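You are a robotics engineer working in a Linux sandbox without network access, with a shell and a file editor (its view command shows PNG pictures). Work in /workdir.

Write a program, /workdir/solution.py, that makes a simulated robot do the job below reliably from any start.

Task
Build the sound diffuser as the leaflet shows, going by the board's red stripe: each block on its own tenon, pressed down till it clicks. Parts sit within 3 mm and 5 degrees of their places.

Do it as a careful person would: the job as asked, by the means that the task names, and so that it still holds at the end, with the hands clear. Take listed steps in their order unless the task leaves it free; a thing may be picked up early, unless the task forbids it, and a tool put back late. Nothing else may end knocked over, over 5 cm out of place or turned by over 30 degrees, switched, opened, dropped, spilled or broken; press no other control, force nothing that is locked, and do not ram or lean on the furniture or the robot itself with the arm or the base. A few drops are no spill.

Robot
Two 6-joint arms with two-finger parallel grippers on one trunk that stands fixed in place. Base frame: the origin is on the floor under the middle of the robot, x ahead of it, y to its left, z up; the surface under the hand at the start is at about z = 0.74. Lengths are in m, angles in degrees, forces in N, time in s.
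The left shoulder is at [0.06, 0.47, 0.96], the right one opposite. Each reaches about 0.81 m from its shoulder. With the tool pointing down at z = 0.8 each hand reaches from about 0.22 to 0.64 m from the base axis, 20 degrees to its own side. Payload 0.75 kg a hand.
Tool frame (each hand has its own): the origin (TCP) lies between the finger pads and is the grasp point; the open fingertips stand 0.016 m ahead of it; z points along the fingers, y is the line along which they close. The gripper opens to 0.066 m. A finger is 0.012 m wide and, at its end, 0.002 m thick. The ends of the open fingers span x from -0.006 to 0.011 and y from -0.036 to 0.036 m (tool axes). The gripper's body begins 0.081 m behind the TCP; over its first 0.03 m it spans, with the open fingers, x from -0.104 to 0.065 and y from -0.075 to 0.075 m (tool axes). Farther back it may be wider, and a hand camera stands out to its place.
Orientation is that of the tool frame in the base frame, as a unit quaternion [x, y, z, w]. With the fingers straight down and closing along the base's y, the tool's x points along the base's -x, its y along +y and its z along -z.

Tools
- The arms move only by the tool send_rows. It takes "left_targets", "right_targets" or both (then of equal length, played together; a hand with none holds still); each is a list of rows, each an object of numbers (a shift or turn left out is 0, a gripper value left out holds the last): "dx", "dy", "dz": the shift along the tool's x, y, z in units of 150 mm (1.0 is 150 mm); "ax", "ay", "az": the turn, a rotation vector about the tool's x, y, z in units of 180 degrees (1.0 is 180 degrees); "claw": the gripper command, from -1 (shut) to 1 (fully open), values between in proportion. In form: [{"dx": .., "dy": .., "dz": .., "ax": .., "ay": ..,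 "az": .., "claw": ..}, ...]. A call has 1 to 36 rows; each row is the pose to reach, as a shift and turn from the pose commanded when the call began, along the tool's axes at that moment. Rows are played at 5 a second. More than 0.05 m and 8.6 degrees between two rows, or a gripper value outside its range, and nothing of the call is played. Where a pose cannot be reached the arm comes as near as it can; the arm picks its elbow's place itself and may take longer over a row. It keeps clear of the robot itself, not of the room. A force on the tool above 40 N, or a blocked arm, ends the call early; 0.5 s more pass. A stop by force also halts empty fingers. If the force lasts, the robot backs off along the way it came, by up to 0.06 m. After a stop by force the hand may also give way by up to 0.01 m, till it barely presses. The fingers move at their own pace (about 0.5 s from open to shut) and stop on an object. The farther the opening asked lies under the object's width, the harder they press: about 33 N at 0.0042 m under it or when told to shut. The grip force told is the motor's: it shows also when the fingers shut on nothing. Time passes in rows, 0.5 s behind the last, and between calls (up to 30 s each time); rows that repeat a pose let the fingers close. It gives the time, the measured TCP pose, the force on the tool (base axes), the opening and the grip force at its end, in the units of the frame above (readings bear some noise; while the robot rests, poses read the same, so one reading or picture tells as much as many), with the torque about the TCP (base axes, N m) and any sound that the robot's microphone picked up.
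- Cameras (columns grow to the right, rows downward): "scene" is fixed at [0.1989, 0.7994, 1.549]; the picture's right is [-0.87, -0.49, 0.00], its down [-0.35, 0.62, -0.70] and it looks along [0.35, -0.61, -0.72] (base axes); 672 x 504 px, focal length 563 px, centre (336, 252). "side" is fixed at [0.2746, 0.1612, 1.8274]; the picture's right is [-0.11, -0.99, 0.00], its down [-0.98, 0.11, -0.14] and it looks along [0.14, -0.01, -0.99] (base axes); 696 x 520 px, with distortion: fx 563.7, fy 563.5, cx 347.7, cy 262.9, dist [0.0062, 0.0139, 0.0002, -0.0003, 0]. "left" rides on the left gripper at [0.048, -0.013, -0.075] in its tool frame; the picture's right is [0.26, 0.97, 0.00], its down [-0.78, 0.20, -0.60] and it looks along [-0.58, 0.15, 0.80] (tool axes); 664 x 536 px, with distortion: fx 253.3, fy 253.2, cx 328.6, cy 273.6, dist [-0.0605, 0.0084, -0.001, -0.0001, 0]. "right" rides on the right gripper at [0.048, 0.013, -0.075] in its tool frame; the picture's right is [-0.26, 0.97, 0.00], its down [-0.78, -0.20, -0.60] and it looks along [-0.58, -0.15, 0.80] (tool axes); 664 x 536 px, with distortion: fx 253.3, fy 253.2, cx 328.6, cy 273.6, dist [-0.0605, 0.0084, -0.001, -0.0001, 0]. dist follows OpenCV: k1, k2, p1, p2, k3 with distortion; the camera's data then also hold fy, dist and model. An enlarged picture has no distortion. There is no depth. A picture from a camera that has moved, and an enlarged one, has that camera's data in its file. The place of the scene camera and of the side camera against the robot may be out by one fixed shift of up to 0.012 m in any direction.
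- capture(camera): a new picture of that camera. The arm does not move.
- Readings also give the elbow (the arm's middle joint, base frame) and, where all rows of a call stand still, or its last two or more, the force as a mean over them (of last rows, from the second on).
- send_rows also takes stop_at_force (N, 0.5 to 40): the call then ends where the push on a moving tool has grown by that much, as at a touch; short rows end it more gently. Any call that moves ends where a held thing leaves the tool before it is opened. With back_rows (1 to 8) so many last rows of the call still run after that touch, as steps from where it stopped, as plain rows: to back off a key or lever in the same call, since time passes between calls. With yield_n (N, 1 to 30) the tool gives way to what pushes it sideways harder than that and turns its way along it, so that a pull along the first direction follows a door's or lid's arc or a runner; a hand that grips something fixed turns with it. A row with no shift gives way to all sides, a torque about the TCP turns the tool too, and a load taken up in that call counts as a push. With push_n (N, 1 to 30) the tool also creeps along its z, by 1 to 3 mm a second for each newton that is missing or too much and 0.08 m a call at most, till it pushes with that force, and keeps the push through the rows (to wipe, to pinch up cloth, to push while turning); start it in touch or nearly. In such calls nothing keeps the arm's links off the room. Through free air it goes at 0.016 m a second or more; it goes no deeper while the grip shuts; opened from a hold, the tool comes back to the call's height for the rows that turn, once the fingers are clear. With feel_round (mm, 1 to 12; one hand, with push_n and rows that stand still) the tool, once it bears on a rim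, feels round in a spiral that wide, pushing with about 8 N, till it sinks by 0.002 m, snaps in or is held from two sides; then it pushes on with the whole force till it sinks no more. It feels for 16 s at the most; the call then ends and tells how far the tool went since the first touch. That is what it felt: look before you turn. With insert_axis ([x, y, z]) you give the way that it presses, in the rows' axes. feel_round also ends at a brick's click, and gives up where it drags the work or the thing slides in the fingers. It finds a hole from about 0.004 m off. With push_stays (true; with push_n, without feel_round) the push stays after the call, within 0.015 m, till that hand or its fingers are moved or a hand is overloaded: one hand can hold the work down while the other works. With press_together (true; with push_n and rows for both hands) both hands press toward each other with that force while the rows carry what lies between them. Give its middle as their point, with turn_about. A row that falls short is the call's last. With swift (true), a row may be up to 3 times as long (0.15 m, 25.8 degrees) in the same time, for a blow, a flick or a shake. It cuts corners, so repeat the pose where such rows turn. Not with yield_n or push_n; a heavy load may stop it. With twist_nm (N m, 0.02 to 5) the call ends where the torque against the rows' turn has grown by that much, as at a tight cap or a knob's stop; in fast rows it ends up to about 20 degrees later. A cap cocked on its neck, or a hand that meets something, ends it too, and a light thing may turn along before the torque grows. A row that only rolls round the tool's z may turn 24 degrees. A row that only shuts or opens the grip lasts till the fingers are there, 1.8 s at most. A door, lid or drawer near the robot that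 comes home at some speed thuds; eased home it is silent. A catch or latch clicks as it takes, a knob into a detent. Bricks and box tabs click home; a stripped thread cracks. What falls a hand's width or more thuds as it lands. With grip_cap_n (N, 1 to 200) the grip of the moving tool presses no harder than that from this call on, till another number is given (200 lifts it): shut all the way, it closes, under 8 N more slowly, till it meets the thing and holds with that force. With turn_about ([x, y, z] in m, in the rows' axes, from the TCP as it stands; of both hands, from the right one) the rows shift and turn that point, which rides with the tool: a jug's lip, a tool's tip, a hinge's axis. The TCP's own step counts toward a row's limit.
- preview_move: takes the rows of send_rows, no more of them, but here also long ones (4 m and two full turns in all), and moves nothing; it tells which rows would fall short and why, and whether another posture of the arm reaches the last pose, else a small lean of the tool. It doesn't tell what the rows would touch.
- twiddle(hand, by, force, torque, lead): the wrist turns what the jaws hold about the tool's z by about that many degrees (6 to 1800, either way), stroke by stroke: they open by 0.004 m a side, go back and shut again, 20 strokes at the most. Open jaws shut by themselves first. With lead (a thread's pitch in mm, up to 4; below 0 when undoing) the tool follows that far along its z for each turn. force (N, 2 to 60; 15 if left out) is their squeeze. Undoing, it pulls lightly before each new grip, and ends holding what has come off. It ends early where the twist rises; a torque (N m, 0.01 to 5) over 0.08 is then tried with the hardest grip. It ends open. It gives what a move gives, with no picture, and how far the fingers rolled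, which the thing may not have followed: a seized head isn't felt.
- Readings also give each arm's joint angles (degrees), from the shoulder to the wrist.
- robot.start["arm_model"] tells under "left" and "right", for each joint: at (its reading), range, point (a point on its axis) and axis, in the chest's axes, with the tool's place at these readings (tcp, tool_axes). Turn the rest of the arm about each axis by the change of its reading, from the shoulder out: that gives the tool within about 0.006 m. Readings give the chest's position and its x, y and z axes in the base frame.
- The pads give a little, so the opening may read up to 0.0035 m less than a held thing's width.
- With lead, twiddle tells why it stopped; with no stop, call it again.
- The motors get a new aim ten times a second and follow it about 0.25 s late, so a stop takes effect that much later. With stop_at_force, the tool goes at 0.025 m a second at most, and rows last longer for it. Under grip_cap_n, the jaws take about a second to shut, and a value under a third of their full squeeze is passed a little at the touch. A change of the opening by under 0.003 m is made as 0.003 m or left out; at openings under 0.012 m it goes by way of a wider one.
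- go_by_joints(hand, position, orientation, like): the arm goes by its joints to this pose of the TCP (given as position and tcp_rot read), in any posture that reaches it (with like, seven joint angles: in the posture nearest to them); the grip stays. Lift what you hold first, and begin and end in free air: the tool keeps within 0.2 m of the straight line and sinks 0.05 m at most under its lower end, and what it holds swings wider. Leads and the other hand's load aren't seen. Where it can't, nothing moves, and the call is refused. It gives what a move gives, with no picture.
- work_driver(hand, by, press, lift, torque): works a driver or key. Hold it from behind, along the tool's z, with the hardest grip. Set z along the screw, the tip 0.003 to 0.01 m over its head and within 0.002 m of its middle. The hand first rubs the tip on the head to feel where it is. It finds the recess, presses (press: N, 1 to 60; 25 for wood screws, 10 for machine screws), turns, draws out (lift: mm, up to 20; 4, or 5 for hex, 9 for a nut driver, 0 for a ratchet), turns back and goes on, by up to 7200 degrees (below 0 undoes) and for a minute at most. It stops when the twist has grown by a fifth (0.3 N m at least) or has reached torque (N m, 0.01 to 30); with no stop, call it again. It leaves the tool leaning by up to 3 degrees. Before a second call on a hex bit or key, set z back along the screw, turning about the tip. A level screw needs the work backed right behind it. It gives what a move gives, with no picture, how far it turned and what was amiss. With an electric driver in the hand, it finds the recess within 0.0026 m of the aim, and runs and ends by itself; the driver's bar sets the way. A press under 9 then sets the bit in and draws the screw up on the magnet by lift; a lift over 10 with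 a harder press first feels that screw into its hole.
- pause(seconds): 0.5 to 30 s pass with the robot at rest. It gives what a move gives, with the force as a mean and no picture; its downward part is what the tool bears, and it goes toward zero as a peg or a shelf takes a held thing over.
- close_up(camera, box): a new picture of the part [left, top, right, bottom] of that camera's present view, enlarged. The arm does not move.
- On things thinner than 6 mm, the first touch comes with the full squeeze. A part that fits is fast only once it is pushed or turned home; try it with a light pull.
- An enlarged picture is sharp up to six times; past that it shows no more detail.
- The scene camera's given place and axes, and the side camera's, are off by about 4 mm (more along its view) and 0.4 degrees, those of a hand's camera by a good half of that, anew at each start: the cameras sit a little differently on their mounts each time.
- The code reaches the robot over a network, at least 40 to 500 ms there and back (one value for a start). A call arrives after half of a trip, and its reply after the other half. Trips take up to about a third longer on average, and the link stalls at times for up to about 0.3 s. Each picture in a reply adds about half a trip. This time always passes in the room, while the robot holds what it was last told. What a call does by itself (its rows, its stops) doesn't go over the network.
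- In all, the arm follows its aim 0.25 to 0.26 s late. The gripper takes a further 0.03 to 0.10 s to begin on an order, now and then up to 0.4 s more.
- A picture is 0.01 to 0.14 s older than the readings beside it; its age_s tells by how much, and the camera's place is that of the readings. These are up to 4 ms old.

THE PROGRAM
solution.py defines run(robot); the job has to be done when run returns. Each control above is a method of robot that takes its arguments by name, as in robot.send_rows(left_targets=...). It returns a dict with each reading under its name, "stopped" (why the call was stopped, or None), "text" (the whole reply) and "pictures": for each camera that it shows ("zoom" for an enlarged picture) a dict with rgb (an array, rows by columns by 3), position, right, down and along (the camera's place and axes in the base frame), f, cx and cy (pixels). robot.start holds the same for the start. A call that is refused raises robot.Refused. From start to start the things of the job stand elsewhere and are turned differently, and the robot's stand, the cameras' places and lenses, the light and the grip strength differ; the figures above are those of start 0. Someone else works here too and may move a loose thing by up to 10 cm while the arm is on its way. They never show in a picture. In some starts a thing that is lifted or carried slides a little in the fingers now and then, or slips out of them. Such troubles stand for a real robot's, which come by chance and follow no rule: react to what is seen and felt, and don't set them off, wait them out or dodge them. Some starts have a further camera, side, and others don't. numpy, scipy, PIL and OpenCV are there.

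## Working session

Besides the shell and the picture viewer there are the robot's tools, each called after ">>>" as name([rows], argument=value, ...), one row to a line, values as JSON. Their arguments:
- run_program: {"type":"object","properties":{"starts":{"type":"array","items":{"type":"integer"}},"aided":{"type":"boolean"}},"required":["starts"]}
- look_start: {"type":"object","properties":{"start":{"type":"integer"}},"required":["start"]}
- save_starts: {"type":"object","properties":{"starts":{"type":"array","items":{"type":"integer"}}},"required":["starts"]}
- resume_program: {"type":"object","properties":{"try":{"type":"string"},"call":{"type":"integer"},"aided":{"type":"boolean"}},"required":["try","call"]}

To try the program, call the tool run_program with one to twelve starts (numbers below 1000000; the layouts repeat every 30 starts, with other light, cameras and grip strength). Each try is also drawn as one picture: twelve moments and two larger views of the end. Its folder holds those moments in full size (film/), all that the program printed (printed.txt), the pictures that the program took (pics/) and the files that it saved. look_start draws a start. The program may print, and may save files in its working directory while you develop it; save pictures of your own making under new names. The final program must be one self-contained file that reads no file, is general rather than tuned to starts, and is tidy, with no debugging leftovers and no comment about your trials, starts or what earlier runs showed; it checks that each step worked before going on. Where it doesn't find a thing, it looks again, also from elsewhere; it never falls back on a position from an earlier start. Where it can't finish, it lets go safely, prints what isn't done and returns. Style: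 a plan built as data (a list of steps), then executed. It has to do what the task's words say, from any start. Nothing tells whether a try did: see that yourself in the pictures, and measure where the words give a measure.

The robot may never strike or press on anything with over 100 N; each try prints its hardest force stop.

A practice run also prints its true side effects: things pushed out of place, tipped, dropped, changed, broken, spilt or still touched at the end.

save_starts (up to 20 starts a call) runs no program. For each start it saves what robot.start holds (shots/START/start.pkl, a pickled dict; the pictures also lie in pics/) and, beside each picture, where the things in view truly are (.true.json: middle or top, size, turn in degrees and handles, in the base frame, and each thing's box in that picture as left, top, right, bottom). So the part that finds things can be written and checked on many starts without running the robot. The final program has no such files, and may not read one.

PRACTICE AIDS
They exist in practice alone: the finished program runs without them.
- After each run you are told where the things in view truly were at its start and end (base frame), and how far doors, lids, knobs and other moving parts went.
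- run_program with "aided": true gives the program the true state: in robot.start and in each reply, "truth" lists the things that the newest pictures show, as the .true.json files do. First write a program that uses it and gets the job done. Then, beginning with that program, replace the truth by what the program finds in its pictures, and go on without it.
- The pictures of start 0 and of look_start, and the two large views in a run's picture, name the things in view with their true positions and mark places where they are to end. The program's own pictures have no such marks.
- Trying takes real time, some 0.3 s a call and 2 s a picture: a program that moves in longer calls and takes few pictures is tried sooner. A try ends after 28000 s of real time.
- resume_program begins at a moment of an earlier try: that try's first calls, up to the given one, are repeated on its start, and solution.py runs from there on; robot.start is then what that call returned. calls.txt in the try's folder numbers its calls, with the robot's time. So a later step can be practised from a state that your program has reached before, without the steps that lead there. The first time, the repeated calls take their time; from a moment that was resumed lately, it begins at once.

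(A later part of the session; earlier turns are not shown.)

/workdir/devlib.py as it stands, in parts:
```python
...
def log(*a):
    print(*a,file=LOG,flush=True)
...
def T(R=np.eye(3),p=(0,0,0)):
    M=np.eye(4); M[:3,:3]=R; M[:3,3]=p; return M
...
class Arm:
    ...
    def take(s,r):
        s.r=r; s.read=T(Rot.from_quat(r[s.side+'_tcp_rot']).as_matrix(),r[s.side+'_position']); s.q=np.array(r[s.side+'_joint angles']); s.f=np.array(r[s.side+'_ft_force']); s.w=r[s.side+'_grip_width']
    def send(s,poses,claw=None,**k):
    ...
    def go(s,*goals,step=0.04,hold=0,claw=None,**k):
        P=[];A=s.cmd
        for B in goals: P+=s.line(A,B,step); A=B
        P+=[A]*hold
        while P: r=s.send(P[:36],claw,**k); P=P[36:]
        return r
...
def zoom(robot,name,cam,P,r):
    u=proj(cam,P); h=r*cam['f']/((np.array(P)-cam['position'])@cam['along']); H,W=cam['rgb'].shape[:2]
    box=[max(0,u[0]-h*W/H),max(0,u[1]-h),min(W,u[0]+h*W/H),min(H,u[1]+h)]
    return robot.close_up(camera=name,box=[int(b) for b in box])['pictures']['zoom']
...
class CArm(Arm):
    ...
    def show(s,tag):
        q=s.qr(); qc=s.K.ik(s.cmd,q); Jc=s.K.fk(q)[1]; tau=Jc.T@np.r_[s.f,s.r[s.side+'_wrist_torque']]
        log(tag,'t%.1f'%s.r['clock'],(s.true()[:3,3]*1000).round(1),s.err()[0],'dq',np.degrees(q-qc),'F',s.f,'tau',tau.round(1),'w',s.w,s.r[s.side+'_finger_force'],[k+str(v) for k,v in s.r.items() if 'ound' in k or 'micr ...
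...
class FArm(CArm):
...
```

```bash
cd /workdir; d=$(ls -d runs/* | tail -1); echo $d; cat $d/log.txt | tr -s ' ' | grep -v '^right\|^chest\|^left_' | sed 's/dq \[[^]]*\]//; s/tau.*//' | cut -c1-200
```

```text
runs/008_start0
sync t50.4 [375.7 201. 895.5] [0. 0. 0.]  F [-10.6 8.6 -0.1] 
board [np.float64(0.47206779962611123), np.float64(0.6332203312204518), 863] [408.06 193.16 761.62] [ 0.07 -0.06 -93.82]
== [0.468, 0.378, 0.744] 0.024 (3, 3) (0, 0)
grip t57.8 [469.9 377.7 763.2] [4.7 0.6 3.3]  F [-6.6 2.4 3.9] 
inhand [ 0.27 0.72 109. ] [ 0.95 -0.11 19.78] [-0.6 -0.41 -0.49]
board [ 0.53 0.71 427. ] [408.43 194.33 760.82] [ 0.16 -0.05 0.12]
block in cell [ 3. 1.72 20.04] [ 1.3 -0.08 0.1 ]
inhand [ 0.27 0.74 109. ] [ 0.88 -0.07 19.83] [-0.11 -0.12 -0.11]
board [ 0.54 0.7 431. ] [408.1 194.04 760.58] [ 0.21 -0.01 0.02]
block in cell [ 1.74 2.02 16.68] [ 0.8 -0.05 0.23]
in t65.7 [370.1 160. 784.8] [ 4.1 -1.5 4. ]  F [ 1.4 -3.3 6.2] 
press t66.6 [370.4 160.2 782.2] [ 4.3 -1.3 3.9]  F [ 2.7 -2.4 6.4] 
 [0.15 0.75 1.91] [ 0.48 0.25 -0.06]
press t67.4 [370.2 160. 780.8] [ 4.1 -1.5 5. ]  F [ 2. -1.4 7.7] 
 [-0.03 0.54 0.51] [ 0.49 0.25 -0.05]
press t68.2 [370.4 159.9 780.7] [ 4.3 -1.6 7.4]  F [-1.9 1.3 9.9] 
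 [0.22 0.47 0.4 ] [ 0.49 0.13 -0.05]
press t69.0 [370.7 159.7 780.6] [ 4.6 -1.8 9.8]  F [-4.8 2.6 15.3] 
 [0.58 0.26 0.31] [ 0.38 0.02 -0.04]
press t69.8 [370.7 159.7 780.7] [ 4.6 -1.8 12.4]  F [-6.5 6.2 20.5] 
 [0.58 0.26 0.41] [ 0.38 0.02 -0.05]
press t70.6 [370.8 159.7 780.6] [ 4.7 -1.8 14.8]  F [-5.2 2.6 23.8] 
 [0.68 0.27 0.31] [ 0.38 0.02 -0.04]
press t71.4 [371.3 159.7 779.3] [ 5.2 -1.9 16. ]  F [-5.8 4.6 25. ] 
 [ 1.25 0.18 -0.99] [ 0.27 -0.1 0.08]
pull t72.3 [369.5 161.9 781.5] [ -1.7 2.3 -11.7]  F [-1.9 -0.2 -4.6] 
clock: 71.4
left joints allow a turn about the tool's z of: [210.0, -130.0]
== [0.465, 0.449, 0.744] 0.024 (2, 1) (0, 0.003)
grip t82.4 [468.4 446.7 763.3] [ 6.1 -1.3 3.2]  F [-0.9 -0.1 5.1] 
inhand [ 0.31 0.69 109. ] [ 1.16 -0.04 20.22] [-0.5 -0.16 0.25]
board [ 0.55 0.69 341. ] [406.62 196.62 761.5 ] [ 0.32 0.32 -0.97]
block in cell [ 4.51 0.67 31.24] [ 0.87 -0.03 0.42]
inhand [ 0.37 0.67 109. ] [ 1.32 0.03 20.13] [-0.24 0.07 -0.02]
board [ 0.55 0.65 322. ] [406.61 196.55 761.5 ] [ 0.35 0.34 -0.82]
block in cell [ 1.49 5.75 26.8 ] [ 0.97 0.43 -0.15]
in t90.7 [413.1 237.9 791.3] [ 5.8 -0.4 8.7]  F [ 0.6 0. 17.5] 
press t91.7 [413.3 237.9 790.9] [ 5.9 -0.4 10.8]  F [ 0.6 0.2 20.1] 
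 [1.45 4.82 9.03] [0.45 0.38 0.05]
press t92.5 [413.6 238. 790.7] [ 6.2 -0.3 13.1]  F [-2.2 1. 22.8] 
 [1.8 4.92 8.84] [0.34 0.26 0.06]
press t93.3 [413.9 237.7 789.8] [ 6.5 -0.6 14.7]  F [-6.2 4.5 23.4] 
 [2.19 4.62 7.95] [0.24 0.14 0.07]
press t94.1 [414.6 237.4 788.3] [ 7.2 -0.9 15.7]  F [-4.8 4.6 26.8] 
 [2.96 4.4 6.44] [0.24 0.03 0.19]
pull t95.0 [411.9 240. 791. ] [ -2.6 2.7 -11.2]  F [-5. 3.3 -4. ] 

== [0.462, 0.524, 0.744] 0.024 (1, 0) (0.002, 0.002)
grip t105.5 [464.2 521.7 762.4] [ 4.9 -0.6 2.3]  F [3.4 0. 4.8] 
inhand [ 0.26 0.74 109. ] [ 0.47 -0.28 19.18] [ 0.08 -0.37 0.08]
board [ 0.36 0.44 240. ] [406.7 196.35 761.94] [ 0.58 -0.03 -0.87]
block in cell [ 4.78 -1.26 30.25] [-0.16 -0.06 0.66]
inhand [ 0.24 0.74 109. ] [ 0.43 -0.26 19.2 ] [-0.01 -0.1 0.02]
board [ 0.39 0.39 282. ] [406.63 196.3 763.56] [ 1.1 2.87 -0.77]
block in cell [ 4.49 3.58 29.16] [ 0.12 -3.21 -0.23]
in t113.9 [456. 269.9 790.4] [ 6.9 -0. 8.1]  F [ 4.2 -1.7 17.6] 
press t114.8 [456.1 269.8 790.3] [ 7. -0.1 10.5]  F [ 0.9 0.9 19.9] 
 [4.03 3.61 8.57] [ 0.47 0.45 -0.26]
press t115.6 [456.2 269.9 790.2] [ 7.1 -0.1 12.9]  F [-1.8 1.4 21.5] 
 [4.17 3.63 8.47] [ 0.47 0.33 -0.25]
press t116.4 [457.3 269. 790. ] [ 8.2 -1. 15.2]  F [-1.9 2.5 22.7] 
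 [5.52 2.79 8.36] [ 0.26 -0.13 -0.24]
press t117.2 [457.4 268.9 789.8] [ 8.3 -1.1 17.5]  F [-5.8 4.5 23.1] 
 [5.69 2.67 8.17] [ 0.15 -0.25 -0.24]
press t118.0 [457.6 268.8 788.5] [ 8.5 -1.2 18.7]  F [-8.1 6.3 25.2] 
 [5.97 2.58 6.88] [ 0.16 -0.25 -0.24]
pull t118.9 [456.2 269.3 792.5] [ -1.3 0.6 -10. ]  F [-4.6 1.8 -3.9] 

== [0.532, 0.454, 0.744] 0.048 (0, 2) (0.004, 0)
grip t128.3 [534.9 452.7 785.9] [ 4.9 -1.3 3. ]  F [0.3 0.1 6.7] 
inhand [ 0.52 0.65 133. ] [-0.28 0.03 44.25] [-0.01 -0.09 0.56]
board [ 0.52 0.41 483. ] [406.7 196.51 761.51] [-0.06 -0.18 -1.03]
block in cell [ 9.68 0.76 27.61] [0.98 0.71 0.37]
inhand [ 0.53 0.65 133. ] [-0.31 0.08 44.24] [-0.07 -0.05 -0.14]
board [ 0.51 0.39 466. ] [406.63 196.23 761.53] [-0.06 -0.21 -0.95]
block in cell [ 5.49 2.47 20.79] [ 0.93 1. -0.22]
in t136.1 [487.4 190.5 813.5] [ 5.6 -0.6 6.3]  F [ 5.6 -2.2 11.8] 
press t137.0 [488.9 190.3 812.8] [ 7.1 -0.9 8.1]  F [ 9.7 -5.6 14. ] 
 [8.53 1.13 6.68] [ 0.44 -0.17 -0.12]
press t137.8 [490. 190.3 812.4] [ 8.1 -0.9 10.2]  F [13. -5.9 14.2] 
 [9.8 1.16 6.28] [ 0.34 -0.52 -0.11]
press t138.6 [490.2 190.3 812.3] [ 8.3 -0.9 12.6]  F [ 5.2 -2.1 15.2] 
 [10. 1.18 6.18] [ 0.34 -0.52 -0.11]
press t139.4 [491. 190.1 811.5] [ 9.1 -1.1 14.3]  F [ 8.3 -4.1 16.3] 
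 [11.01 0.99 5.38] [ 0.23 -0.76 -0.1 ]
press t140.2 [491.3 190. 811.3] [ 9.4 -1.2 16.6]  F [ 4.6 -1.3 16.8] 
 [11.42 0.84 5.19] [ 0.12 -0.88 -0.1 ]
press t141.0 [493. 189.8 810. ] [11.1 -1.5 17.8]  F [ 0.9 2.4 16.9] 
 [13.42 0.64 3.88] [ 0.02 -1.23 -0.09]
press t141.8 [493.8 189.7 809.3] [11.9 -1.6 19.6]  F [ 5.5 -1.1 17.7] 
 [14.5 0.56 3.19] [-0.07 -1.58 -0.07]
press t142.6 [494.9 189.7 808. ] [13. -1.6 20.8]  F [ 2.3 1.7 17.7] 
 [15.79 0.61 1.89] [-0.18 -1.81 0.05]
press t143.4 [496.3 189.6 806.4] [14.4 -1.8 21.7]  F [-2.9 5.4 18.5] 
 [17.39 0.47 0.29] [-0.28 -2.05 0.06]
press t144.2 [497.2 189.5 804.7] [15.2 -1.9 22.5]  F [ 0.7 3.5 17.3] 
 [18.3 0.38 -1.4 ] [-0.39 -2.17 0.07]
pull t145.2 [494.7 189.3 808.7] [ -2.4 -0.1 -10. ]  F [-10. 5.9 -2.8] 
```

```bash
cd /workdir; grep -n " 65.7 s\| 66.6 s\| 67.4 s" runs/008_start0/calls.txt
cat > exp.py <<'E'
def run(robot):
    L=FArm(robot,'left',[-0.33,0.11,-0.16,1.99,-0.37,1.48]); L.claw=-1
    keys=set(robot.start)
    def note(tag,r=None):
        if r: L.take(r)
        L.show(tag); log('    ',{k:v for k,v in L.r.items() if k not in keys},L.r['stopped'],[l for l in L.r['text'].split('\n') if not l.startswith(('left_','right_','chest','clock','left joints'))])
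    def pic(): zoom(robot,'scene',robot.capture(camera='scene')['pictures']['scene'],[0.37,0.16,0.77],0.05)
    L.cmd=T(p=-np.array([4.1,-1.5,5.])/1000)@L.read
    note('start'); pic()
    L.send([T(p=[0,0,-0.002])@L.cmd]); note('light')
    L.go(T(p=[0,0,0.028])@L.cmd,step=0.005); note('pull'); pic()
    L.go(T(p=[0,0,-0.028])@L.cmd,step=0.005); note('back')
    for f in (8,12,16,20):
        L.send([L.cmd]*8,push_n=f); note('push %d'%f); L.cmd=L.read.copy()
    pic()
    L.go(T(p=[0,0,0.022])@L.cmd,step=0.005); note('pull'); pic()
    L.go(T(p=[0,0,-0.028])@L.cmd,step=0.005); note('back')
E
cat devlib.py exp.py > solution.py
```

```text
70:70 65.7 s send_rows
72:72 66.6 s send_rows
73:73 67.4 s send_rows
```

```bash
cd /workdir && ls && cat exp.py && cat devlib.py
```

```text
a1.py
a2.py
a3.py
a4.py
a5.py
a6.py
devlib.py
exp.py
hand5.pkl
kin.py
mont.py
pics
runs
shots
solution.py
start0
truth.py
view
vis0.py
vpart.py
def run(robot):
    L=FArm(robot,'left',[-0.33,0.11,-0.16,1.99,-0.37,1.48]); L.claw=-1
    keys=set(robot.start)
    def note(tag,r=None):
        if r: L.take(r)
        L.show(tag); log('    ',{k:v for k,v in L.r.items() if k not in keys},L.r['stopped'],[l for l in L.r['text'].split('\n') if not l.startswith(('left_','right_','chest','clock','left joints'))])
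    def pic(): zoom(robot,'scene',robot.capture(camera='scene')['pictures']['scene'],[0.37,0.16,0.77],0.05)
    L.cmd=T(p=-np.array([4.1,-1.5,5.])/1000)@L.read
    note('start'); pic()
    L.send([T(p=[0,0,-0.002])@L.cmd]); note('light')
    L.go(T(p=[0,0,0.028])@L.cmd,step=0.005); note('pull'); pic()
    L.go(T(p=[0,0,-0.028])@L.cmd,step=0.005); note('back')
    for f in (8,12,16,20):
        L.send([L.cmd]*8,push_n=f); note('push %d'%f); L.cmd=L.read.copy()
    pic()
    L.go(T(p=[0,0,0.022])@L.cmd,step=0.005); note('pull'); pic()
    L.go(T(p=[0,0,-0.028])@L.cmd,step=0.005); note('back')
import numpy as np, cv2, time, os, sys, pickle
from scipy.spatial.transform import Rotation as Rot
LOG=open('log.txt','a')
def log(*a):
    print(*a,file=LOG,flush=True)
def rv(v): return Rot.from_rotvec(v).as_matrix()
def lg(R): return Rot.from_matrix(R).as_rotvec()
def T(R=np.eye(3),p=(0,0,0)):
    M=np.eye(4); M[:3,:3]=R; M[:3,3]=p; return M
def inv(M): return T(M[:3,:3].T,-M[:3,:3].T@M[:3,3])
DOWN=np.diag([-1.,1,-1])
def down(p,yaw=0,tilt=0):
    return T(rv([0,0,np.radians(yaw)])@rv([0,-np.radians(tilt),0])@DOWN,p)
class Arm:
    def __init__(s,robot,side):
        s.robot=robot; s.side=side; s.take(robot.start); s.cmd=s.read.copy(); s.claw=1.
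    def take(s,r):
        s.r=r; s.read=T(Rot.from_quat(r[s.side+'_tcp_rot']).as_matrix(),r[s.side+'_position']); s.q=np.array(r[s.side+'_joint angles']); s.f=np.array(r[s.side+'_ft_force']); s.w=r[s.side+'_grip_width']
    def send(s,poses,claw=None,**k):
        rows=[]
        if claw is not None: s.claw=claw
        for P in poses:
            D=inv(s.cmd)@P; d=D[:3,3]/0.15; a=lg(D[:3,:3])/np.pi
            rows.append(dict(dx=d[0],dy=d[1],dz=d[2],ax=a[0],ay=a[1],az=a[2],claw=s.claw))
        rows=[{a:float(b) for a,b in x.items()} for x in rows]
        r=s.robot.send_rows(**{s.side+'_targets':rows},**k)
        s.cmd=poses[-1].copy(); s.take(r)
        if r['stopped']: log('STOP',r['stopped']); s.cmd=s.read.copy()
        new=[l for l in r['text'].split('\n') if not l.startswith(('left','right','chest','clock','stops so'))]
        if new: log('NEW',new,{k:v for k,v in r.items() if not k.startswith(('left','right','chest','text'))})
        return r
    def line(s,A,B,step=0.04,turn=8):
        w=lg(A[:3,:3].T@B[:3,:3]); n=int(max(1,np.ceil(np.linalg.norm(B[:3,3]-A[:3,3])/step),np.ceil(np.degrees(np.linalg.norm(w))/turn)))
        return [T(A[:3,:3]@rv(w*i/n),A[:3,3]+(B[:3,3]-A[:3,3])*i/n) for i in range(1,n+1)]
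    def go(s,*goals,step=0.04,hold=0,claw=None,**k):
        P=[];A=s.cmd
        for B in goals: P+=s.line(A,B,step); A=B
        P+=[A]*hold
        while P: r=s.send(P[:36],claw,**k); P=P[36:]
        return r
    def err(s):
        return np.round((s.read[:3,3]-s.cmd[:3,3])*1000,1),np.round(np.degrees(lg(s.read[:3,:3]@s.cmd[:3,:3].T)),2)
REC=[]
def rec(tag,pic,**k):
    REC.append(dict(tag=tag,pic=pic,**k))
def dump(): pickle.dump(REC,open('rec.pkl','wb'))
def proj(c,P):
    d=np.array(P)-c['position']; z=d@c['along']
    return np.stack([c['cx']+c['f']*(d@c['right'])/z, c['cy']+c['f']*(d@c['down'])/z],-1)
def zoom(robot,name,cam,P,r):
    u=proj(cam,P); h=r*cam['f']/((np.array(P)-cam['position'])@cam['along']); H,W=cam['rgb'].shape[:2]
    box=[max(0,u[0]-h*W/H),max(0,u[1]-h),min(W,u[0]+h*W/H),min(H,u[1]+h)]
    return robot.close_up(camera=name,box=[int(b) for b in box])['pictures']['zoom']
J=[0,1,3,4,5,6]
class Kin:
    def __init__(s,start,side):
        m=start['arm_model'][side]; c=np.array(start['chest position'])
        s.at=np.radians(m['at'])[J]; s.pt=np.array(m['point'])[J]+c; s.ax=np.array(m['axis'])[J]; s.ax/=np.linalg.norm(s.ax,axis=1)[:,None]
        s.tool=T(Rot.from_matrix(np.array(m['tool_axes']).T).as_matrix(),np.array(m['tcp'])+c)
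    def fk(s,q,full=False):
        M=np.eye(4); A=[];P=[]
        for a,p,d in zip(s.ax,s.pt,q-s.at):
            A.append(M[:3,:3]@a); P.append(M[:3,:3]@p+M[:3,3]); R=rv(a*d); M=M@T(R,p-R@p)
        M=M@s.tool; A=np.array(A);P=np.array(P)
        Jc=np.vstack([np.cross(A,M[:3,3]-P).T,A.T])
        return (M,Jc,A,P) if full else (M,Jc)
    def ik(s,G,q):
        q=q.copy()
        for i in range(20):
            M,Jc=s.fk(q); e=np.r_[G[:3,3]-M[:3,3],lg(G[:3,:3]@M[:3,:3].T)]
            q+=np.linalg.solve(Jc,e)
            if np.abs(e).max()<1e-7: break
        return q
np.set_printoptions(precision=2,suppress=True,linewidth=170)
class CArm(Arm):
    def __init__(s,robot,side,dq=np.zeros(6)):
        super().__init__(robot,side); s.K=Kin(robot.start,side); s.dq=np.radians(dq)
    def qr(s): return s.K.ik(s.read,np.radians(s.q)[J])
    def true(s): return s.K.fk(s.qr()+s.dq)[0]
    def toread(s,G):
        q=s.qr()
        for P in s.line(s.true(),G,0.1,30): q=s.K.ik(P,q)
        return s.K.fk(q-s.dq)[0]
    def got(s,G,**k): return s.go(s.toread(G),**k)
    def show(s,tag):
        q=s.qr(); qc=s.K.ik(s.cmd,q); Jc=s.K.fk(q)[1]; tau=Jc.T@np.r_[s.f,s.r[s.side+'_wrist_torque']]
        log(tag,'t%.1f'%s.r['clock'],(s.true()[:3,3]*1000).round(1),s.err()[0],'dq',np.degrees(q-qc),'F',s.f,'tau',tau.round(1),'w',s.w,s.r[s.side+'_finger_force'],[k+str(v) for k,v in s.r.items() if 'ound' in k or 'micro' in k])
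LO=np.radians([-0.2,-0.7,-0.55,-0.1,-0.2,-0.4]); HI=np.radians([0.2,1.45,0.3,0.4,0.5,0.2])
class FArm(CArm):
    def sync(s,G):
        G=s.toread(G); r=s.robot.go_by_joints(hand=s.side,position=[float(x) for x in G[:3,3]],orientation=[float(x) for x in Rot.from_matrix(G[:3,:3]).as_quat()],like=[float(x) for x in s.q]); s.take(r); s.cmd=s.read.copy(); s.show('sync')
    def fine(s,G,step=0.01,hold=0,press=0,**k):
        q=s.qr(); P=[]
        for A in s.line(s.true(),G,step,6):
            q2=s.K.ik(A,q+s.dq)-s.dq; d=q2-q
            e=(LO+HI)/2-(HI-LO)/2*np.clip(d/np.radians(0.08),-1,1); P.append(s.K.fk(q2-e)[0]); q=q2
        s.qdes=q; s.e=e
        r=s.send(P+[P[-1]]*hold,**k)
        M=s.true(); k.get('verbose') and log('   fine err',(M[:3,3]-G[:3,3])*1000,np.degrees(lg(M[:3,:3]@G[:3,:3].T)),'q',np.degrees(s.qr()-q),'d',np.degrees(d))
        return r
```

```bash
cd /workdir && cat vpart.py kin.py truth.py mont.py
```

```text
class Solid:
    def __init__(s,rings,step,creases=True):
        V=np.array([[(x0,y0,z),(x1,y0,z),(x1,y1,z),(x0,y1,z)] for x0,x1,y0,y1,z in rings],float)
        n=len(V); N=np.zeros((n+1,4,3)); N[0]=(0,0,-1); N[n]=(0,0,1); planes=[(0,0,-1,-V[0,0,2]),(0,0,1,V[-1,0,2])]
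        for i in range(1,n):
            for j in range(4):
                v=np.cross(V[i-1,(j+1)%4]-V[i-1,j],V[i,j]-V[i-1,j]); N[i,j]=v/np.linalg.norm(v); planes.append((*N[i,j],N[i,j]@V[i,j]))
        E=[(V[i,j],V[i,(j+1)%4],N[i,j],N[i+1,j]) for i in range(n) for j in range(4)]+[(V[i-1,j],V[i,j],N[i,j],N[i,j-1]) for i in range(1,n) for j in range(4)]
        S=[]
        for a,b,n1,n2 in E:
            l=np.linalg.norm(b-a); k=int(l/step)
            for i in range(k): S.append((a+(b-a)*(i+1)/(k+1),(b-a)/l,n1,n2))
        s.p,s.t,s.n1,s.n2=np.array(S).transpose(1,0,2); s.planes=np.array(planes); s.V=V.reshape(-1,3); s.creases=creases
    def hides(s,eye,P,margin=0.0003):
        num=s.planes[:,3]-margin-s.planes[:,:3]@eye; den=(P-eye)@s.planes[:,:3].T
        with np.errstate(all='ignore'): t=num/den
        return np.where(den<0,t,0).max(1)<np.minimum(np.where(den>=0,t,1).min(1),1)
class View:
    def __init__(s,pic):
        rgb=pic['rgb']; s.f,s.cx,s.cy=pic['f'],pic['cx'],pic['cy']
        if 'dist' in pic:
            K=np.array([[s.f,0,s.cx-.5],[0,pic['fy'],s.cy-.5],[0,0,1]]); K2=K.copy(); K2[1,1]=s.f
            rgb=cv2.undistort(rgb,K,np.array(pic['dist']),None,K2)
        s.rgb=rgb; s.pose=T(Rot.from_matrix(np.stack([pic['right'],pic['down'],pic['along']],1)).as_matrix(),pic['position'])
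        l=np.log(cv2.GaussianBlur(rgb.astype(np.float32),(0,0),0.7)+12)
        s.F=np.dstack([l.mean(2),2*(l[...,0]-l[...,2]),2.5*(l[...,1]-(l[...,0]+l[...,2])/2)])
    def px(s,C): return C[...,:2]/C[...,2:]*s.f+(s.cx-.5,s.cy-.5)
def tr(M,P): return P@M[:3,:3].T+M[:3,3]
def samp(I,U): return cv2.remap(I,U[...,0].astype(np.float32),U[...,1].astype(np.float32),cv2.INTER_LINEAR,borderMode=cv2.BORDER_REPLICATE)
def visible(v,cam,parts,blockers=()):
    P=[];D=[]
    for sol,M in parts:
        eye=tr(inv(M),cam[:3,3]); d=eye-sol.p; d/=np.linalg.norm(d,axis=1)[:,None]; a=(d*sol.n1).sum(1); b=(d*sol.n2).sum(1)
        k=(a*b<0)|((a>0.1)&(b>0.1)&sol.creases)
        P.append(tr(M,sol.p[k])); D.append(sol.t[k]@M[:3,:3].T)
    P=np.vstack(P);D=np.vstack(D); C=tr(inv(cam),P); u=v.px(C); H,W=v.rgb.shape[:2]
    k=(C[:,2]>0.02)&(u[:,0]>4)&(u[:,0]<W-5)&(u[:,1]>4)&(u[:,1]<H-5); P=P[k];D=D[k]
    k=np.ones(len(P),bool)
    for sol,M in list(parts)+list(blockers):
        Mi=inv(M); k&=~sol.hides(tr(Mi,cam[:3,3]),tr(Mi,P))
    return P[k],D[k]
def fit(v,cam,parts,blockers=(),sig=(6,4,2.5,1.5,1,1,0.7,0.7),W=(0.3,1,1),pr=(1e3,1e2)):
    for it,s in enumerate(sig):
        if it%3==0: P,D=visible(v,cam,parts,blockers)
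        Ci=inv(cam); C=tr(Ci,P); u=v.px(C); t=v.px(C+1e-4*D@Ci[:3,:3].T)-u; n=t[:,::-1]*(1,-1)/np.linalg.norm(t,axis=1)[:,None]
        r=int(2.5*s+3); ts=np.arange(-r-1,r+2)
        c=samp(v.F,u[:,None]+ts[None,:,None]*n[:,None]); e=np.linalg.norm((c[:,2:]-c[:,:-2])*W,axis=2); ts=ts[1:-1]
        pk=(e[:,1:-1]>=e[:,2:])&(e[:,1:-1]>e[:,:-2]); sub=ts[1:-1]+0.5*(e[:,:-2]-e[:,2:])/np.minimum(e[:,:-2]-2*e[:,1:-1]+e[:,2:],-1e-9)
        L=np.where(pk,e[:,1:-1]**2/(e[:,1:-1]**2+0.2**2)*np.exp(-0.5*(np.where(pk,sub,0)/s)**2),0)
        w=L.sum(1); d=(L*np.where(pk,sub,0)).sum(1)/(w+1e-9); w=w/(w+0.2)
        g=np.c_[n,-(n*C[:,:2]).sum(1)/C[:,2]]*v.f/C[:,2:]; Jm=np.c_[g,np.cross(C,g)]
        x=np.linalg.solve(Jm.T@(Jm*w[:,None])+np.diag([pr[0]]*3+[pr[1]]*3),Jm.T@(w*d))
        cam=cam@inv(T(rv(x[3:]),x[:3]))
    return cam,np.sqrt((w*d*d).sum()/w.sum()),w.mean(),len(w)
def draw(v,cam,parts,blockers=(),k=2):
    P,D=visible(v,cam,parts,blockers); im=cv2.resize(v.rgb[...,::-1],None,fx=k,fy=k,interpolation=cv2.INTER_CUBIC)
    for u in (v.px(tr(inv(cam),P))+.5)*k-.5: cv2.circle(im,(int(u[0]*16),int(u[1]*16)),12,(0,255,0),-1,cv2.LINE_AA,4)
    return im
PAT=['O.TKC','CKO.T','TC.OK','.OKC.','KTC.O']
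def board(pitch=0.037,a=0.008,h=0.011,c=0.0015,ch=0.0022):
    ten=Solid([(-a,a,-a,a,0),(-a,a,-a,a,h-ch),(c-a,a-c,c-a,a-c,h)],0.002,False)
    parts=[(ten,T(p=((j-2)*pitch,(2-i)*pitch,0))) for i in range(5) for j in range(5) if PAT[i][j]!='.']
    return parts+[(Solid([(-.0905,.0905,-.1083,-.1003,0),(-.0905,.0905,-.1083,-.1003,0.0002)],0.003,False),T())]
import numpy as np
from scipy.spatial.transform import Rotation as Rot
def rv(v): return Rot.from_rotvec(v).as_matrix()
def lg(R): return Rot.from_matrix(R).as_rotvec()
def T(R=np.eye(3),p=(0,0,0)):
    M=np.eye(4); M[:3,:3]=R; M[:3,3]=p; return M
def inv(M): return T(M[:3,:3].T,-M[:3,:3].T@M[:3,3])
J=[0,1,3,4,5,6]
class Kin:
    def __init__(s,start,side):
        m=start['arm_model'][side]; c=np.array(start['chest position'])
        s.at=np.radians(m['at'])[J]; s.pt=np.array(m['point'])[J]+c; s.ax=np.array(m['axis'])[J]; s.ax/=np.linalg.norm(s.ax,axis=1)[:,None]
        s.tool=T(Rot.from_matrix(np.array(m['tool_axes']).T).as_matrix(),np.array(m['tcp'])+c)
    def fk(s,q,full=False):
        M=np.eye(4); A=[];P=[]
        for a,p,d in zip(s.ax,s.pt,q-s.at):
            A.append(M[:3,:3]@a); P.append(M[:3,:3]@p+M[:3,3]); R=rv(a*d); M=M@T(R,p-R@p)
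        M=M@s.tool; A=np.array(A);P=np.array(P)
        Jc=np.vstack([np.cross(A,M[:3,3]-P).T,A.T])
        return (M,Jc,A,P) if full else (M,Jc)
    def ik(s,G,q):
        q=q.copy()
        for i in range(20):
            M,Jc=s.fk(q); e=np.r_[G[:3,3]-M[:3,3],lg(G[:3,:3]@M[:3,:3].T)]
            q+=np.linalg.solve(Jc,e)
            if np.abs(e).max()<1e-7: break
        return q
import json,glob,pickle
import numpy as np
def things(s):
    out={}
    for f in glob.glob(f'shots/{s}/pics/*.true.json'):
        for t in json.load(open(f))['things']:
            out[(t['name'],tuple(t['centre']))]=t
    return list(out.values())
def start(s): return pickle.load(open(f'shots/{s}/start.pkl','rb'))
import sys,cv2,numpy as np
def mont(files,out,cols=3,w=None):
    ims=[cv2.imread(f) if isinstance(f,str) else f for f in files]
    w=w or ims[0].shape[1]; h=int(round(max(i.shape[0]*w/i.shape[1] for i in ims)))
    o=[]
    for f,i in zip(files,ims):
        j=cv2.resize(i,(w,int(round(i.shape[0]*w/i.shape[1]))),interpolation=cv2.INTER_AREA if w<i.shape[1] else cv2.INTER_CUBIC)
        c=np.zeros((h,w,3),np.uint8); c[:j.shape[0]]=j
        if isinstance(f,str): cv2.putText(c,f.split('/')[-1][:-4],(5,15),0,0.5,(0,255,255),1)
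        o.append(c)
    while len(o)%cols: o.append(np.zeros_like(o[0]))
    cv2.imwrite(out,np.vstack([np.hstack(o[i:i+cols]) for i in range(0,len(o),cols)]))
if __name__=='__main__':
    mont(sys.argv[4:],sys.argv[1],int(sys.argv[2]),int(sys.argv[3]) or None)
```

```bash
cd /workdir && cat devlib.py exp.py > solution.py && tail -30 runs/008_start0/log.txt | cut -c1-260 && tail -12 runs/008_start0/calls.txt | cut -c1-200
```

```text
grip t128.3 [534.9 452.7 785.9] [ 4.9 -1.3  3. ] dq [ 0.05  0.38 -1.46  0.25  0.99 -0.32] F [0.3 0.1 6.7] tau [-0.  -3.5 -2.  -0.2 -0.3 -0. ] w 0.0339 32.9 []
inhand [  0.52   0.65 133.  ] [-0.28  0.03 44.25] [-0.01 -0.09  0.56]
board [  0.52   0.41 483.  ] [406.7  196.51 761.51] [-0.06 -0.18 -1.03]
block in cell [ 9.68  0.76 27.61] [0.98 0.71 0.37]
inhand [  0.53   0.65 133.  ] [-0.31  0.08 44.24] [-0.07 -0.05 -0.14]
board [  0.51   0.39 466.  ] [406.63 196.23 761.53] [-0.06 -0.21 -0.95]
block in cell [ 5.49  2.47 20.79] [ 0.93  1.   -0.22]
in t136.1 [487.4 190.5 813.5] [ 5.6 -0.6  6.3] dq [-0.12  0.43 -2.14 -0.48  1.85 -0.27] F [ 5.6 -2.2 11.8] tau [-0.6 -6.3 -4.6 -0.1 -0.6 -0. ] w 0.0339 32.3 []
press t137.0 [488.9 190.3 812.8] [ 7.1 -0.9  8.1] dq [-0.15  0.11 -1.94 -0.59  1.35 -0.25] F [ 9.7 -5.6 14. ] tau [-0.3 -8.3 -7.  -0.1 -1.7 -0. ] w 0.0339 33.3 []
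    [8.53 1.13 6.68] [ 0.44 -0.17 -0.12]
press t137.8 [490.  190.3 812.4] [ 8.1 -0.9 10.2] dq [-0.18 -0.17 -1.86 -0.67  1.2  -0.25] F [13.  -5.9 14.2] tau [-1.  -8.9 -8.  -0.4 -2.3 -0. ] w 0.0339 32.9 []
    [9.8  1.16 6.28] [ 0.34 -0.52 -0.11]
press t138.6 [490.2 190.3 812.3] [ 8.3 -0.9 12.6] dq [-0.19 -0.37 -1.98 -0.67  1.53 -0.27] F [ 5.2 -2.1 15.2] tau [-0.6 -8.1 -5.4 -0.1 -0.6  0. ] w 0.0339 33.4 []
    [10.    1.18  6.18] [ 0.34 -0.52 -0.11]
press t139.4 [491.  190.1 811.5] [ 9.1 -1.1 14.3] dq [-0.22 -0.57 -1.98 -0.68  1.46 -0.29] F [ 8.3 -4.1 16.3] tau [-0.5 -9.2 -6.9 -0.2 -1.3  0. ] w 0.0339 33.2 []
    [11.01  0.99  5.38] [ 0.23 -0.76 -0.1 ]
press t140.2 [491.3 190.  811.3] [ 9.4 -1.2 16.6] dq [-0.24 -0.85 -1.95 -0.64  1.55 -0.33] F [ 4.6 -1.3 16.8] tau [-0.7 -8.8 -5.5 -0.2 -0.4 -0. ] w 0.0339 33.3 []
    [11.42  0.84  5.19] [ 0.12 -0.88 -0.1 ]
press t141.0 [493.  189.8 810. ] [11.1 -1.5 17.8] dq [-0.29 -0.91 -2.08 -0.72  1.39 -0.34] F [ 0.9  2.4 16.9] tau [-1.3 -8.2 -4.  -0.4  0.5 -0. ] w 0.0339 32.5 []
    [13.42  0.64  3.88] [ 0.02 -1.23 -0.09]
press t141.8 [493.8 189.7 809.3] [11.9 -1.6 19.6] dq [-0.31 -1.19 -1.93 -0.8   1.17 -0.31] F [ 5.5 -1.1 17.7] tau [-1.1 -9.5 -6.1 -0.3 -0.7  0. ] w 0.0339 33.0 []
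    [14.5   0.56  3.19] [-0.07 -1.58 -0.07]
press t142.6 [494.9 189.7 808. ] [13.  -1.6 20.8] dq [-0.37 -1.32 -1.95 -0.82  1.05 -0.25] F [ 2.3  1.7 17.7] tau [-1.4 -8.9 -4.7 -0.5  0.2  0. ] w 0.0339 32.9 []
    [15.79  0.61  1.89] [-0.18 -1.81  0.05]
press t143.4 [496.3 189.6 806.4] [14.4 -1.8 21.7] dq [-0.43 -1.35 -2.08 -0.84  0.96 -0.3 ] F [-2.9  5.4 18.5] tau [-1.6 -8.3 -2.8 -0.5  1.4  0. ] w 0.0339 33.2 []
    [17.39  0.47  0.29] [-0.28 -2.05  0.06]
press t144.2 [497.2 189.5 804.7] [15.2 -1.9 22.5] dq [-0.49 -1.42 -2.13 -0.79  0.92 -0.38] F [ 0.7  3.5 17.3] tau [-1.8 -8.3 -3.8 -0.6  0.6  0. ] w 0.0339 33.2 []
    [18.3   0.38 -1.4 ] [-0.39 -2.17  0.07]
pull t145.2 [494.7 189.3 808.7] [ -2.4  -0.1 -10. ] dq [ 0.13  1.38 -0.53  0.08  0.42 -0.01] F [-10.    5.9  -2.8] tau [0.2 2.9 4.3 0.3 2.  0.1] w 0.0339 32.8 []

154 139.4 s send_rows
155 140.2 s send_rows
156 141.0 s send_rows
157 141.8 s send_rows
158 142.6 s send_rows
159 143.4 s send_rows
160 144.2 s send_rows
161 144.3 s capture
162 145.2 s send_rows
163 146.4 s send_rows
164 147.4 s send_rows
165 147.5 s capture
```

>>> resume_program(try="008_start0", call=73)

```text
start 0: the program ran to its end; ended at 85 s after 17 calls; force stops 0; side effects: diffuser board is still touched; diffuser cream is still touched; picture: runs/009_start0/film.png
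truly, at the start (base frame, m): diffuser board middle [0.535, 0.196, 0.756], turned -94.0 degrees; low block middle [0.462, 0.524, 0.756], turned -88.0 degrees; low block middle [0.47, -0.023, 0.756], turned -90.0 degrees; low block middle [0.465, 0.449, 0.756], turned -88.0 degrees; low block middle [0.353, -0.107, 0.752], turned -79.0 degrees; low block middle [0.468, 0.378, 0.756], turned -88.0 degrees; short block middle [0.455, -0.182, 0.761], turned 48.0 degrees; short block middle [0.529, 0.525, 0.768], turned -88.0 degrees; short block middle [0.537, -0.025, 0.768], turned -90.0 degrees; short block middle [0.532, 0.454, 0.768], turned -88.0 degrees; medium block middle [0.537, -0.094, 0.78], turned -90.0 degrees; medium block middle [0.535, 0.382, 0.78], turned -88.0 degrees; medium block middle [0.537, -0.167, 0.78], turned -90.0 degrees; medium block middle [0.596, 0.528, 0.78], turned -88.0 degrees; medium block middle [0.604, -0.025, 0.78], turned -90.0 degrees; tall block middle [0.599, 0.458, 0.792], turned -88.0 degrees
truly, at the end (base frame, m): diffuser board middle [0.398, 0.2, 0.756], turned -95.0 degrees; low block middle [0.462, 0.524, 0.756], turned -88.0 degrees; low block middle [0.47, -0.023, 0.756], turned -90.0 degrees; low block middle [0.465, 0.449, 0.756], turned -88.0 degrees; low block middle [0.353, -0.107, 0.752], turned -79.0 degrees; low block middle [0.364, 0.165, 0.775], turned -95.0 degrees; short block middle [0.455, -0.182, 0.761], turned 48.0 degrees; short block middle [0.529, 0.525, 0.768], turned -88.0 degrees; short block middle [0.537, -0.025, 0.768], turned -90.0 degrees; short block middle [0.532, 0.454, 0.768], turned -88.0 degrees; medium block middle [0.537, -0.094, 0.78], turned -90.0 degrees; medium block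 middle [0.535, 0.382, 0.78], turned -88.0 degrees; medium block middle [0.537, -0.167, 0.78], turned -90.0 degrees; medium block middle [0.595, 0.528, 0.78], turned -88.0 degrees; medium block middle [0.604, -0.025, 0.78], turned -90.0 degrees; tall block middle [0.599, 0.458, 0.792], turned -88.0 degrees
```

```bash
cd /workdir && cat runs/009_start0/log.txt | cut -c1-420; ls runs/009_start0/pics
```

```text
start t67.4 [370.3 160.  780.8] [ 4.1 -1.5  5. ] dq [-0.24 -0.06 -1.15  0.    1.21 -0.25] F [ 1.5 -2.   7. ] tau [ 0.1 -3.2 -2.2  0.2 -0.2  0.1] w 0.0343 33.1 []
     {} None []
light t68.5 [370.5 159.9 780.7] [ 4.3 -1.6  6.9] dq [-0.21 -0.32 -1.14 -0.09  1.37 -0.17] F [-1.5  0.3 11. ] tau [ 0.3 -4.3 -1.6  0.2  0.6  0.1] w 0.0343 33.0 []
     {} None []
pull t70.3 [363.5 166.8 782.5] [ -2.5   5.5 -19.2] dq [-0.21  2.97 -0.76 -0.18  0.63 -0.79] F [  3.6  -5.2 -13.6] tau [ 0.6  4.3  0.   0.2 -1.9 -0.1] w 0.0339 33.3 []
     {} None []
back t72.3 [367.3 163.2 780.8] [1.2 1.7 7.1] dq [-0.27 -0.48 -0.83  0.03  2.21 -0.66] F [-5.3  7.5 17.2] tau [-0.7 -5.3  0.4 -0.2  2.5 -0.1] w 0.0339 33.1 []
     {} None []
push 8 t74.5 [367.2 163.2 780.7] [1.1 1.7 7. ] dq [-0.23 -0.53 -0.73 -0.07  2.06 -0.66] F [-6.   6.9 13. ] tau [-0.3 -3.7  1.1 -0.1  2.2 -0. ] w 0.0339 33.2 []
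     {'left_mean force': [-6.24, 6.81, 13.43], 'right_mean force': [-0.15, -0.07, 0.19]} None []
push 12 t76.7 [367.3 163.1 780.6] [ 0.1 -0.1 -0.1] dq [-0.04  0.08 -0.12  0.1   0.13  0.02] F [-6.5  6.8 15.4] tau [-0.1 -4.8  0.5 -0.1  2.2 -0.1] w 0.0339 32.8 []
     {'left_mean force': [-6.74, 7.2, 16.75], 'right_mean force': [-0.3, -0.19, -0.04]} None []
push 16 t78.9 [367.4 163.1 780.4] [ 0.1  0.  -0.2] dq [ 0.02 -0.01  0.07 -0.09 -0.14  0.2 ] F [-8.6  8.4 18.2] tau [ 0.1 -5.5  1.  -0.   2.8 -0.1] w 0.0339 33.0 []
     {'left_mean force': [-8.39, 8.88, 20.0], 'right_mean force': [0.05, 0.09, 0.14]} None []
push 20 t81.1 [368.4 163.1 779.1] [ 1.   0.  -1.3] dq [-0.06  0.13  0.06 -0.09 -0.44 -0.  ] F [-6.6  7.8 23.4] tau [-0.4 -7.7 -0.4 -0.1  2.9 -0. ] w 0.0339 32.5 []
     {'left_mean force': [-7.14, 7.89, 23.0], 'right_mean force': [-0.11, 0.01, 0.21]} None []
pull t82.9 [366.4 164.7 779.9] [ -2.    1.7 -21.2] dq [ 0.02  2.63  0.27  0.   -2.    0.16] F [ 0.7  0.1 -5.6] tau [-0.2  1.9  0.6 -0.1 -0.6 -0. ] w 0.0339 32.0 []
     {} None []
back t85.0 [369.6 163.1 776.5] [1.1 0.  3.4] dq [-0.11 -0.4  -0.09  0.02  0.33 -0.01] F [-9.4 10.4 28.3] tau [-0.4 -9.2 -0.1  0.   3.5  0. ] w 0.0339 32.0 []
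     {} None []
088_scene.json
088_scene.png
089_zoom.json
089_zoom.png
092_scene.json
092_scene.png
093_zoom.json
093_zoom.png
100_scene.json
100_scene.png
101_zoom.json
101_zoom.png
103_scene.json
103_scene.png
104_zoom.json
104_zoom.png
```

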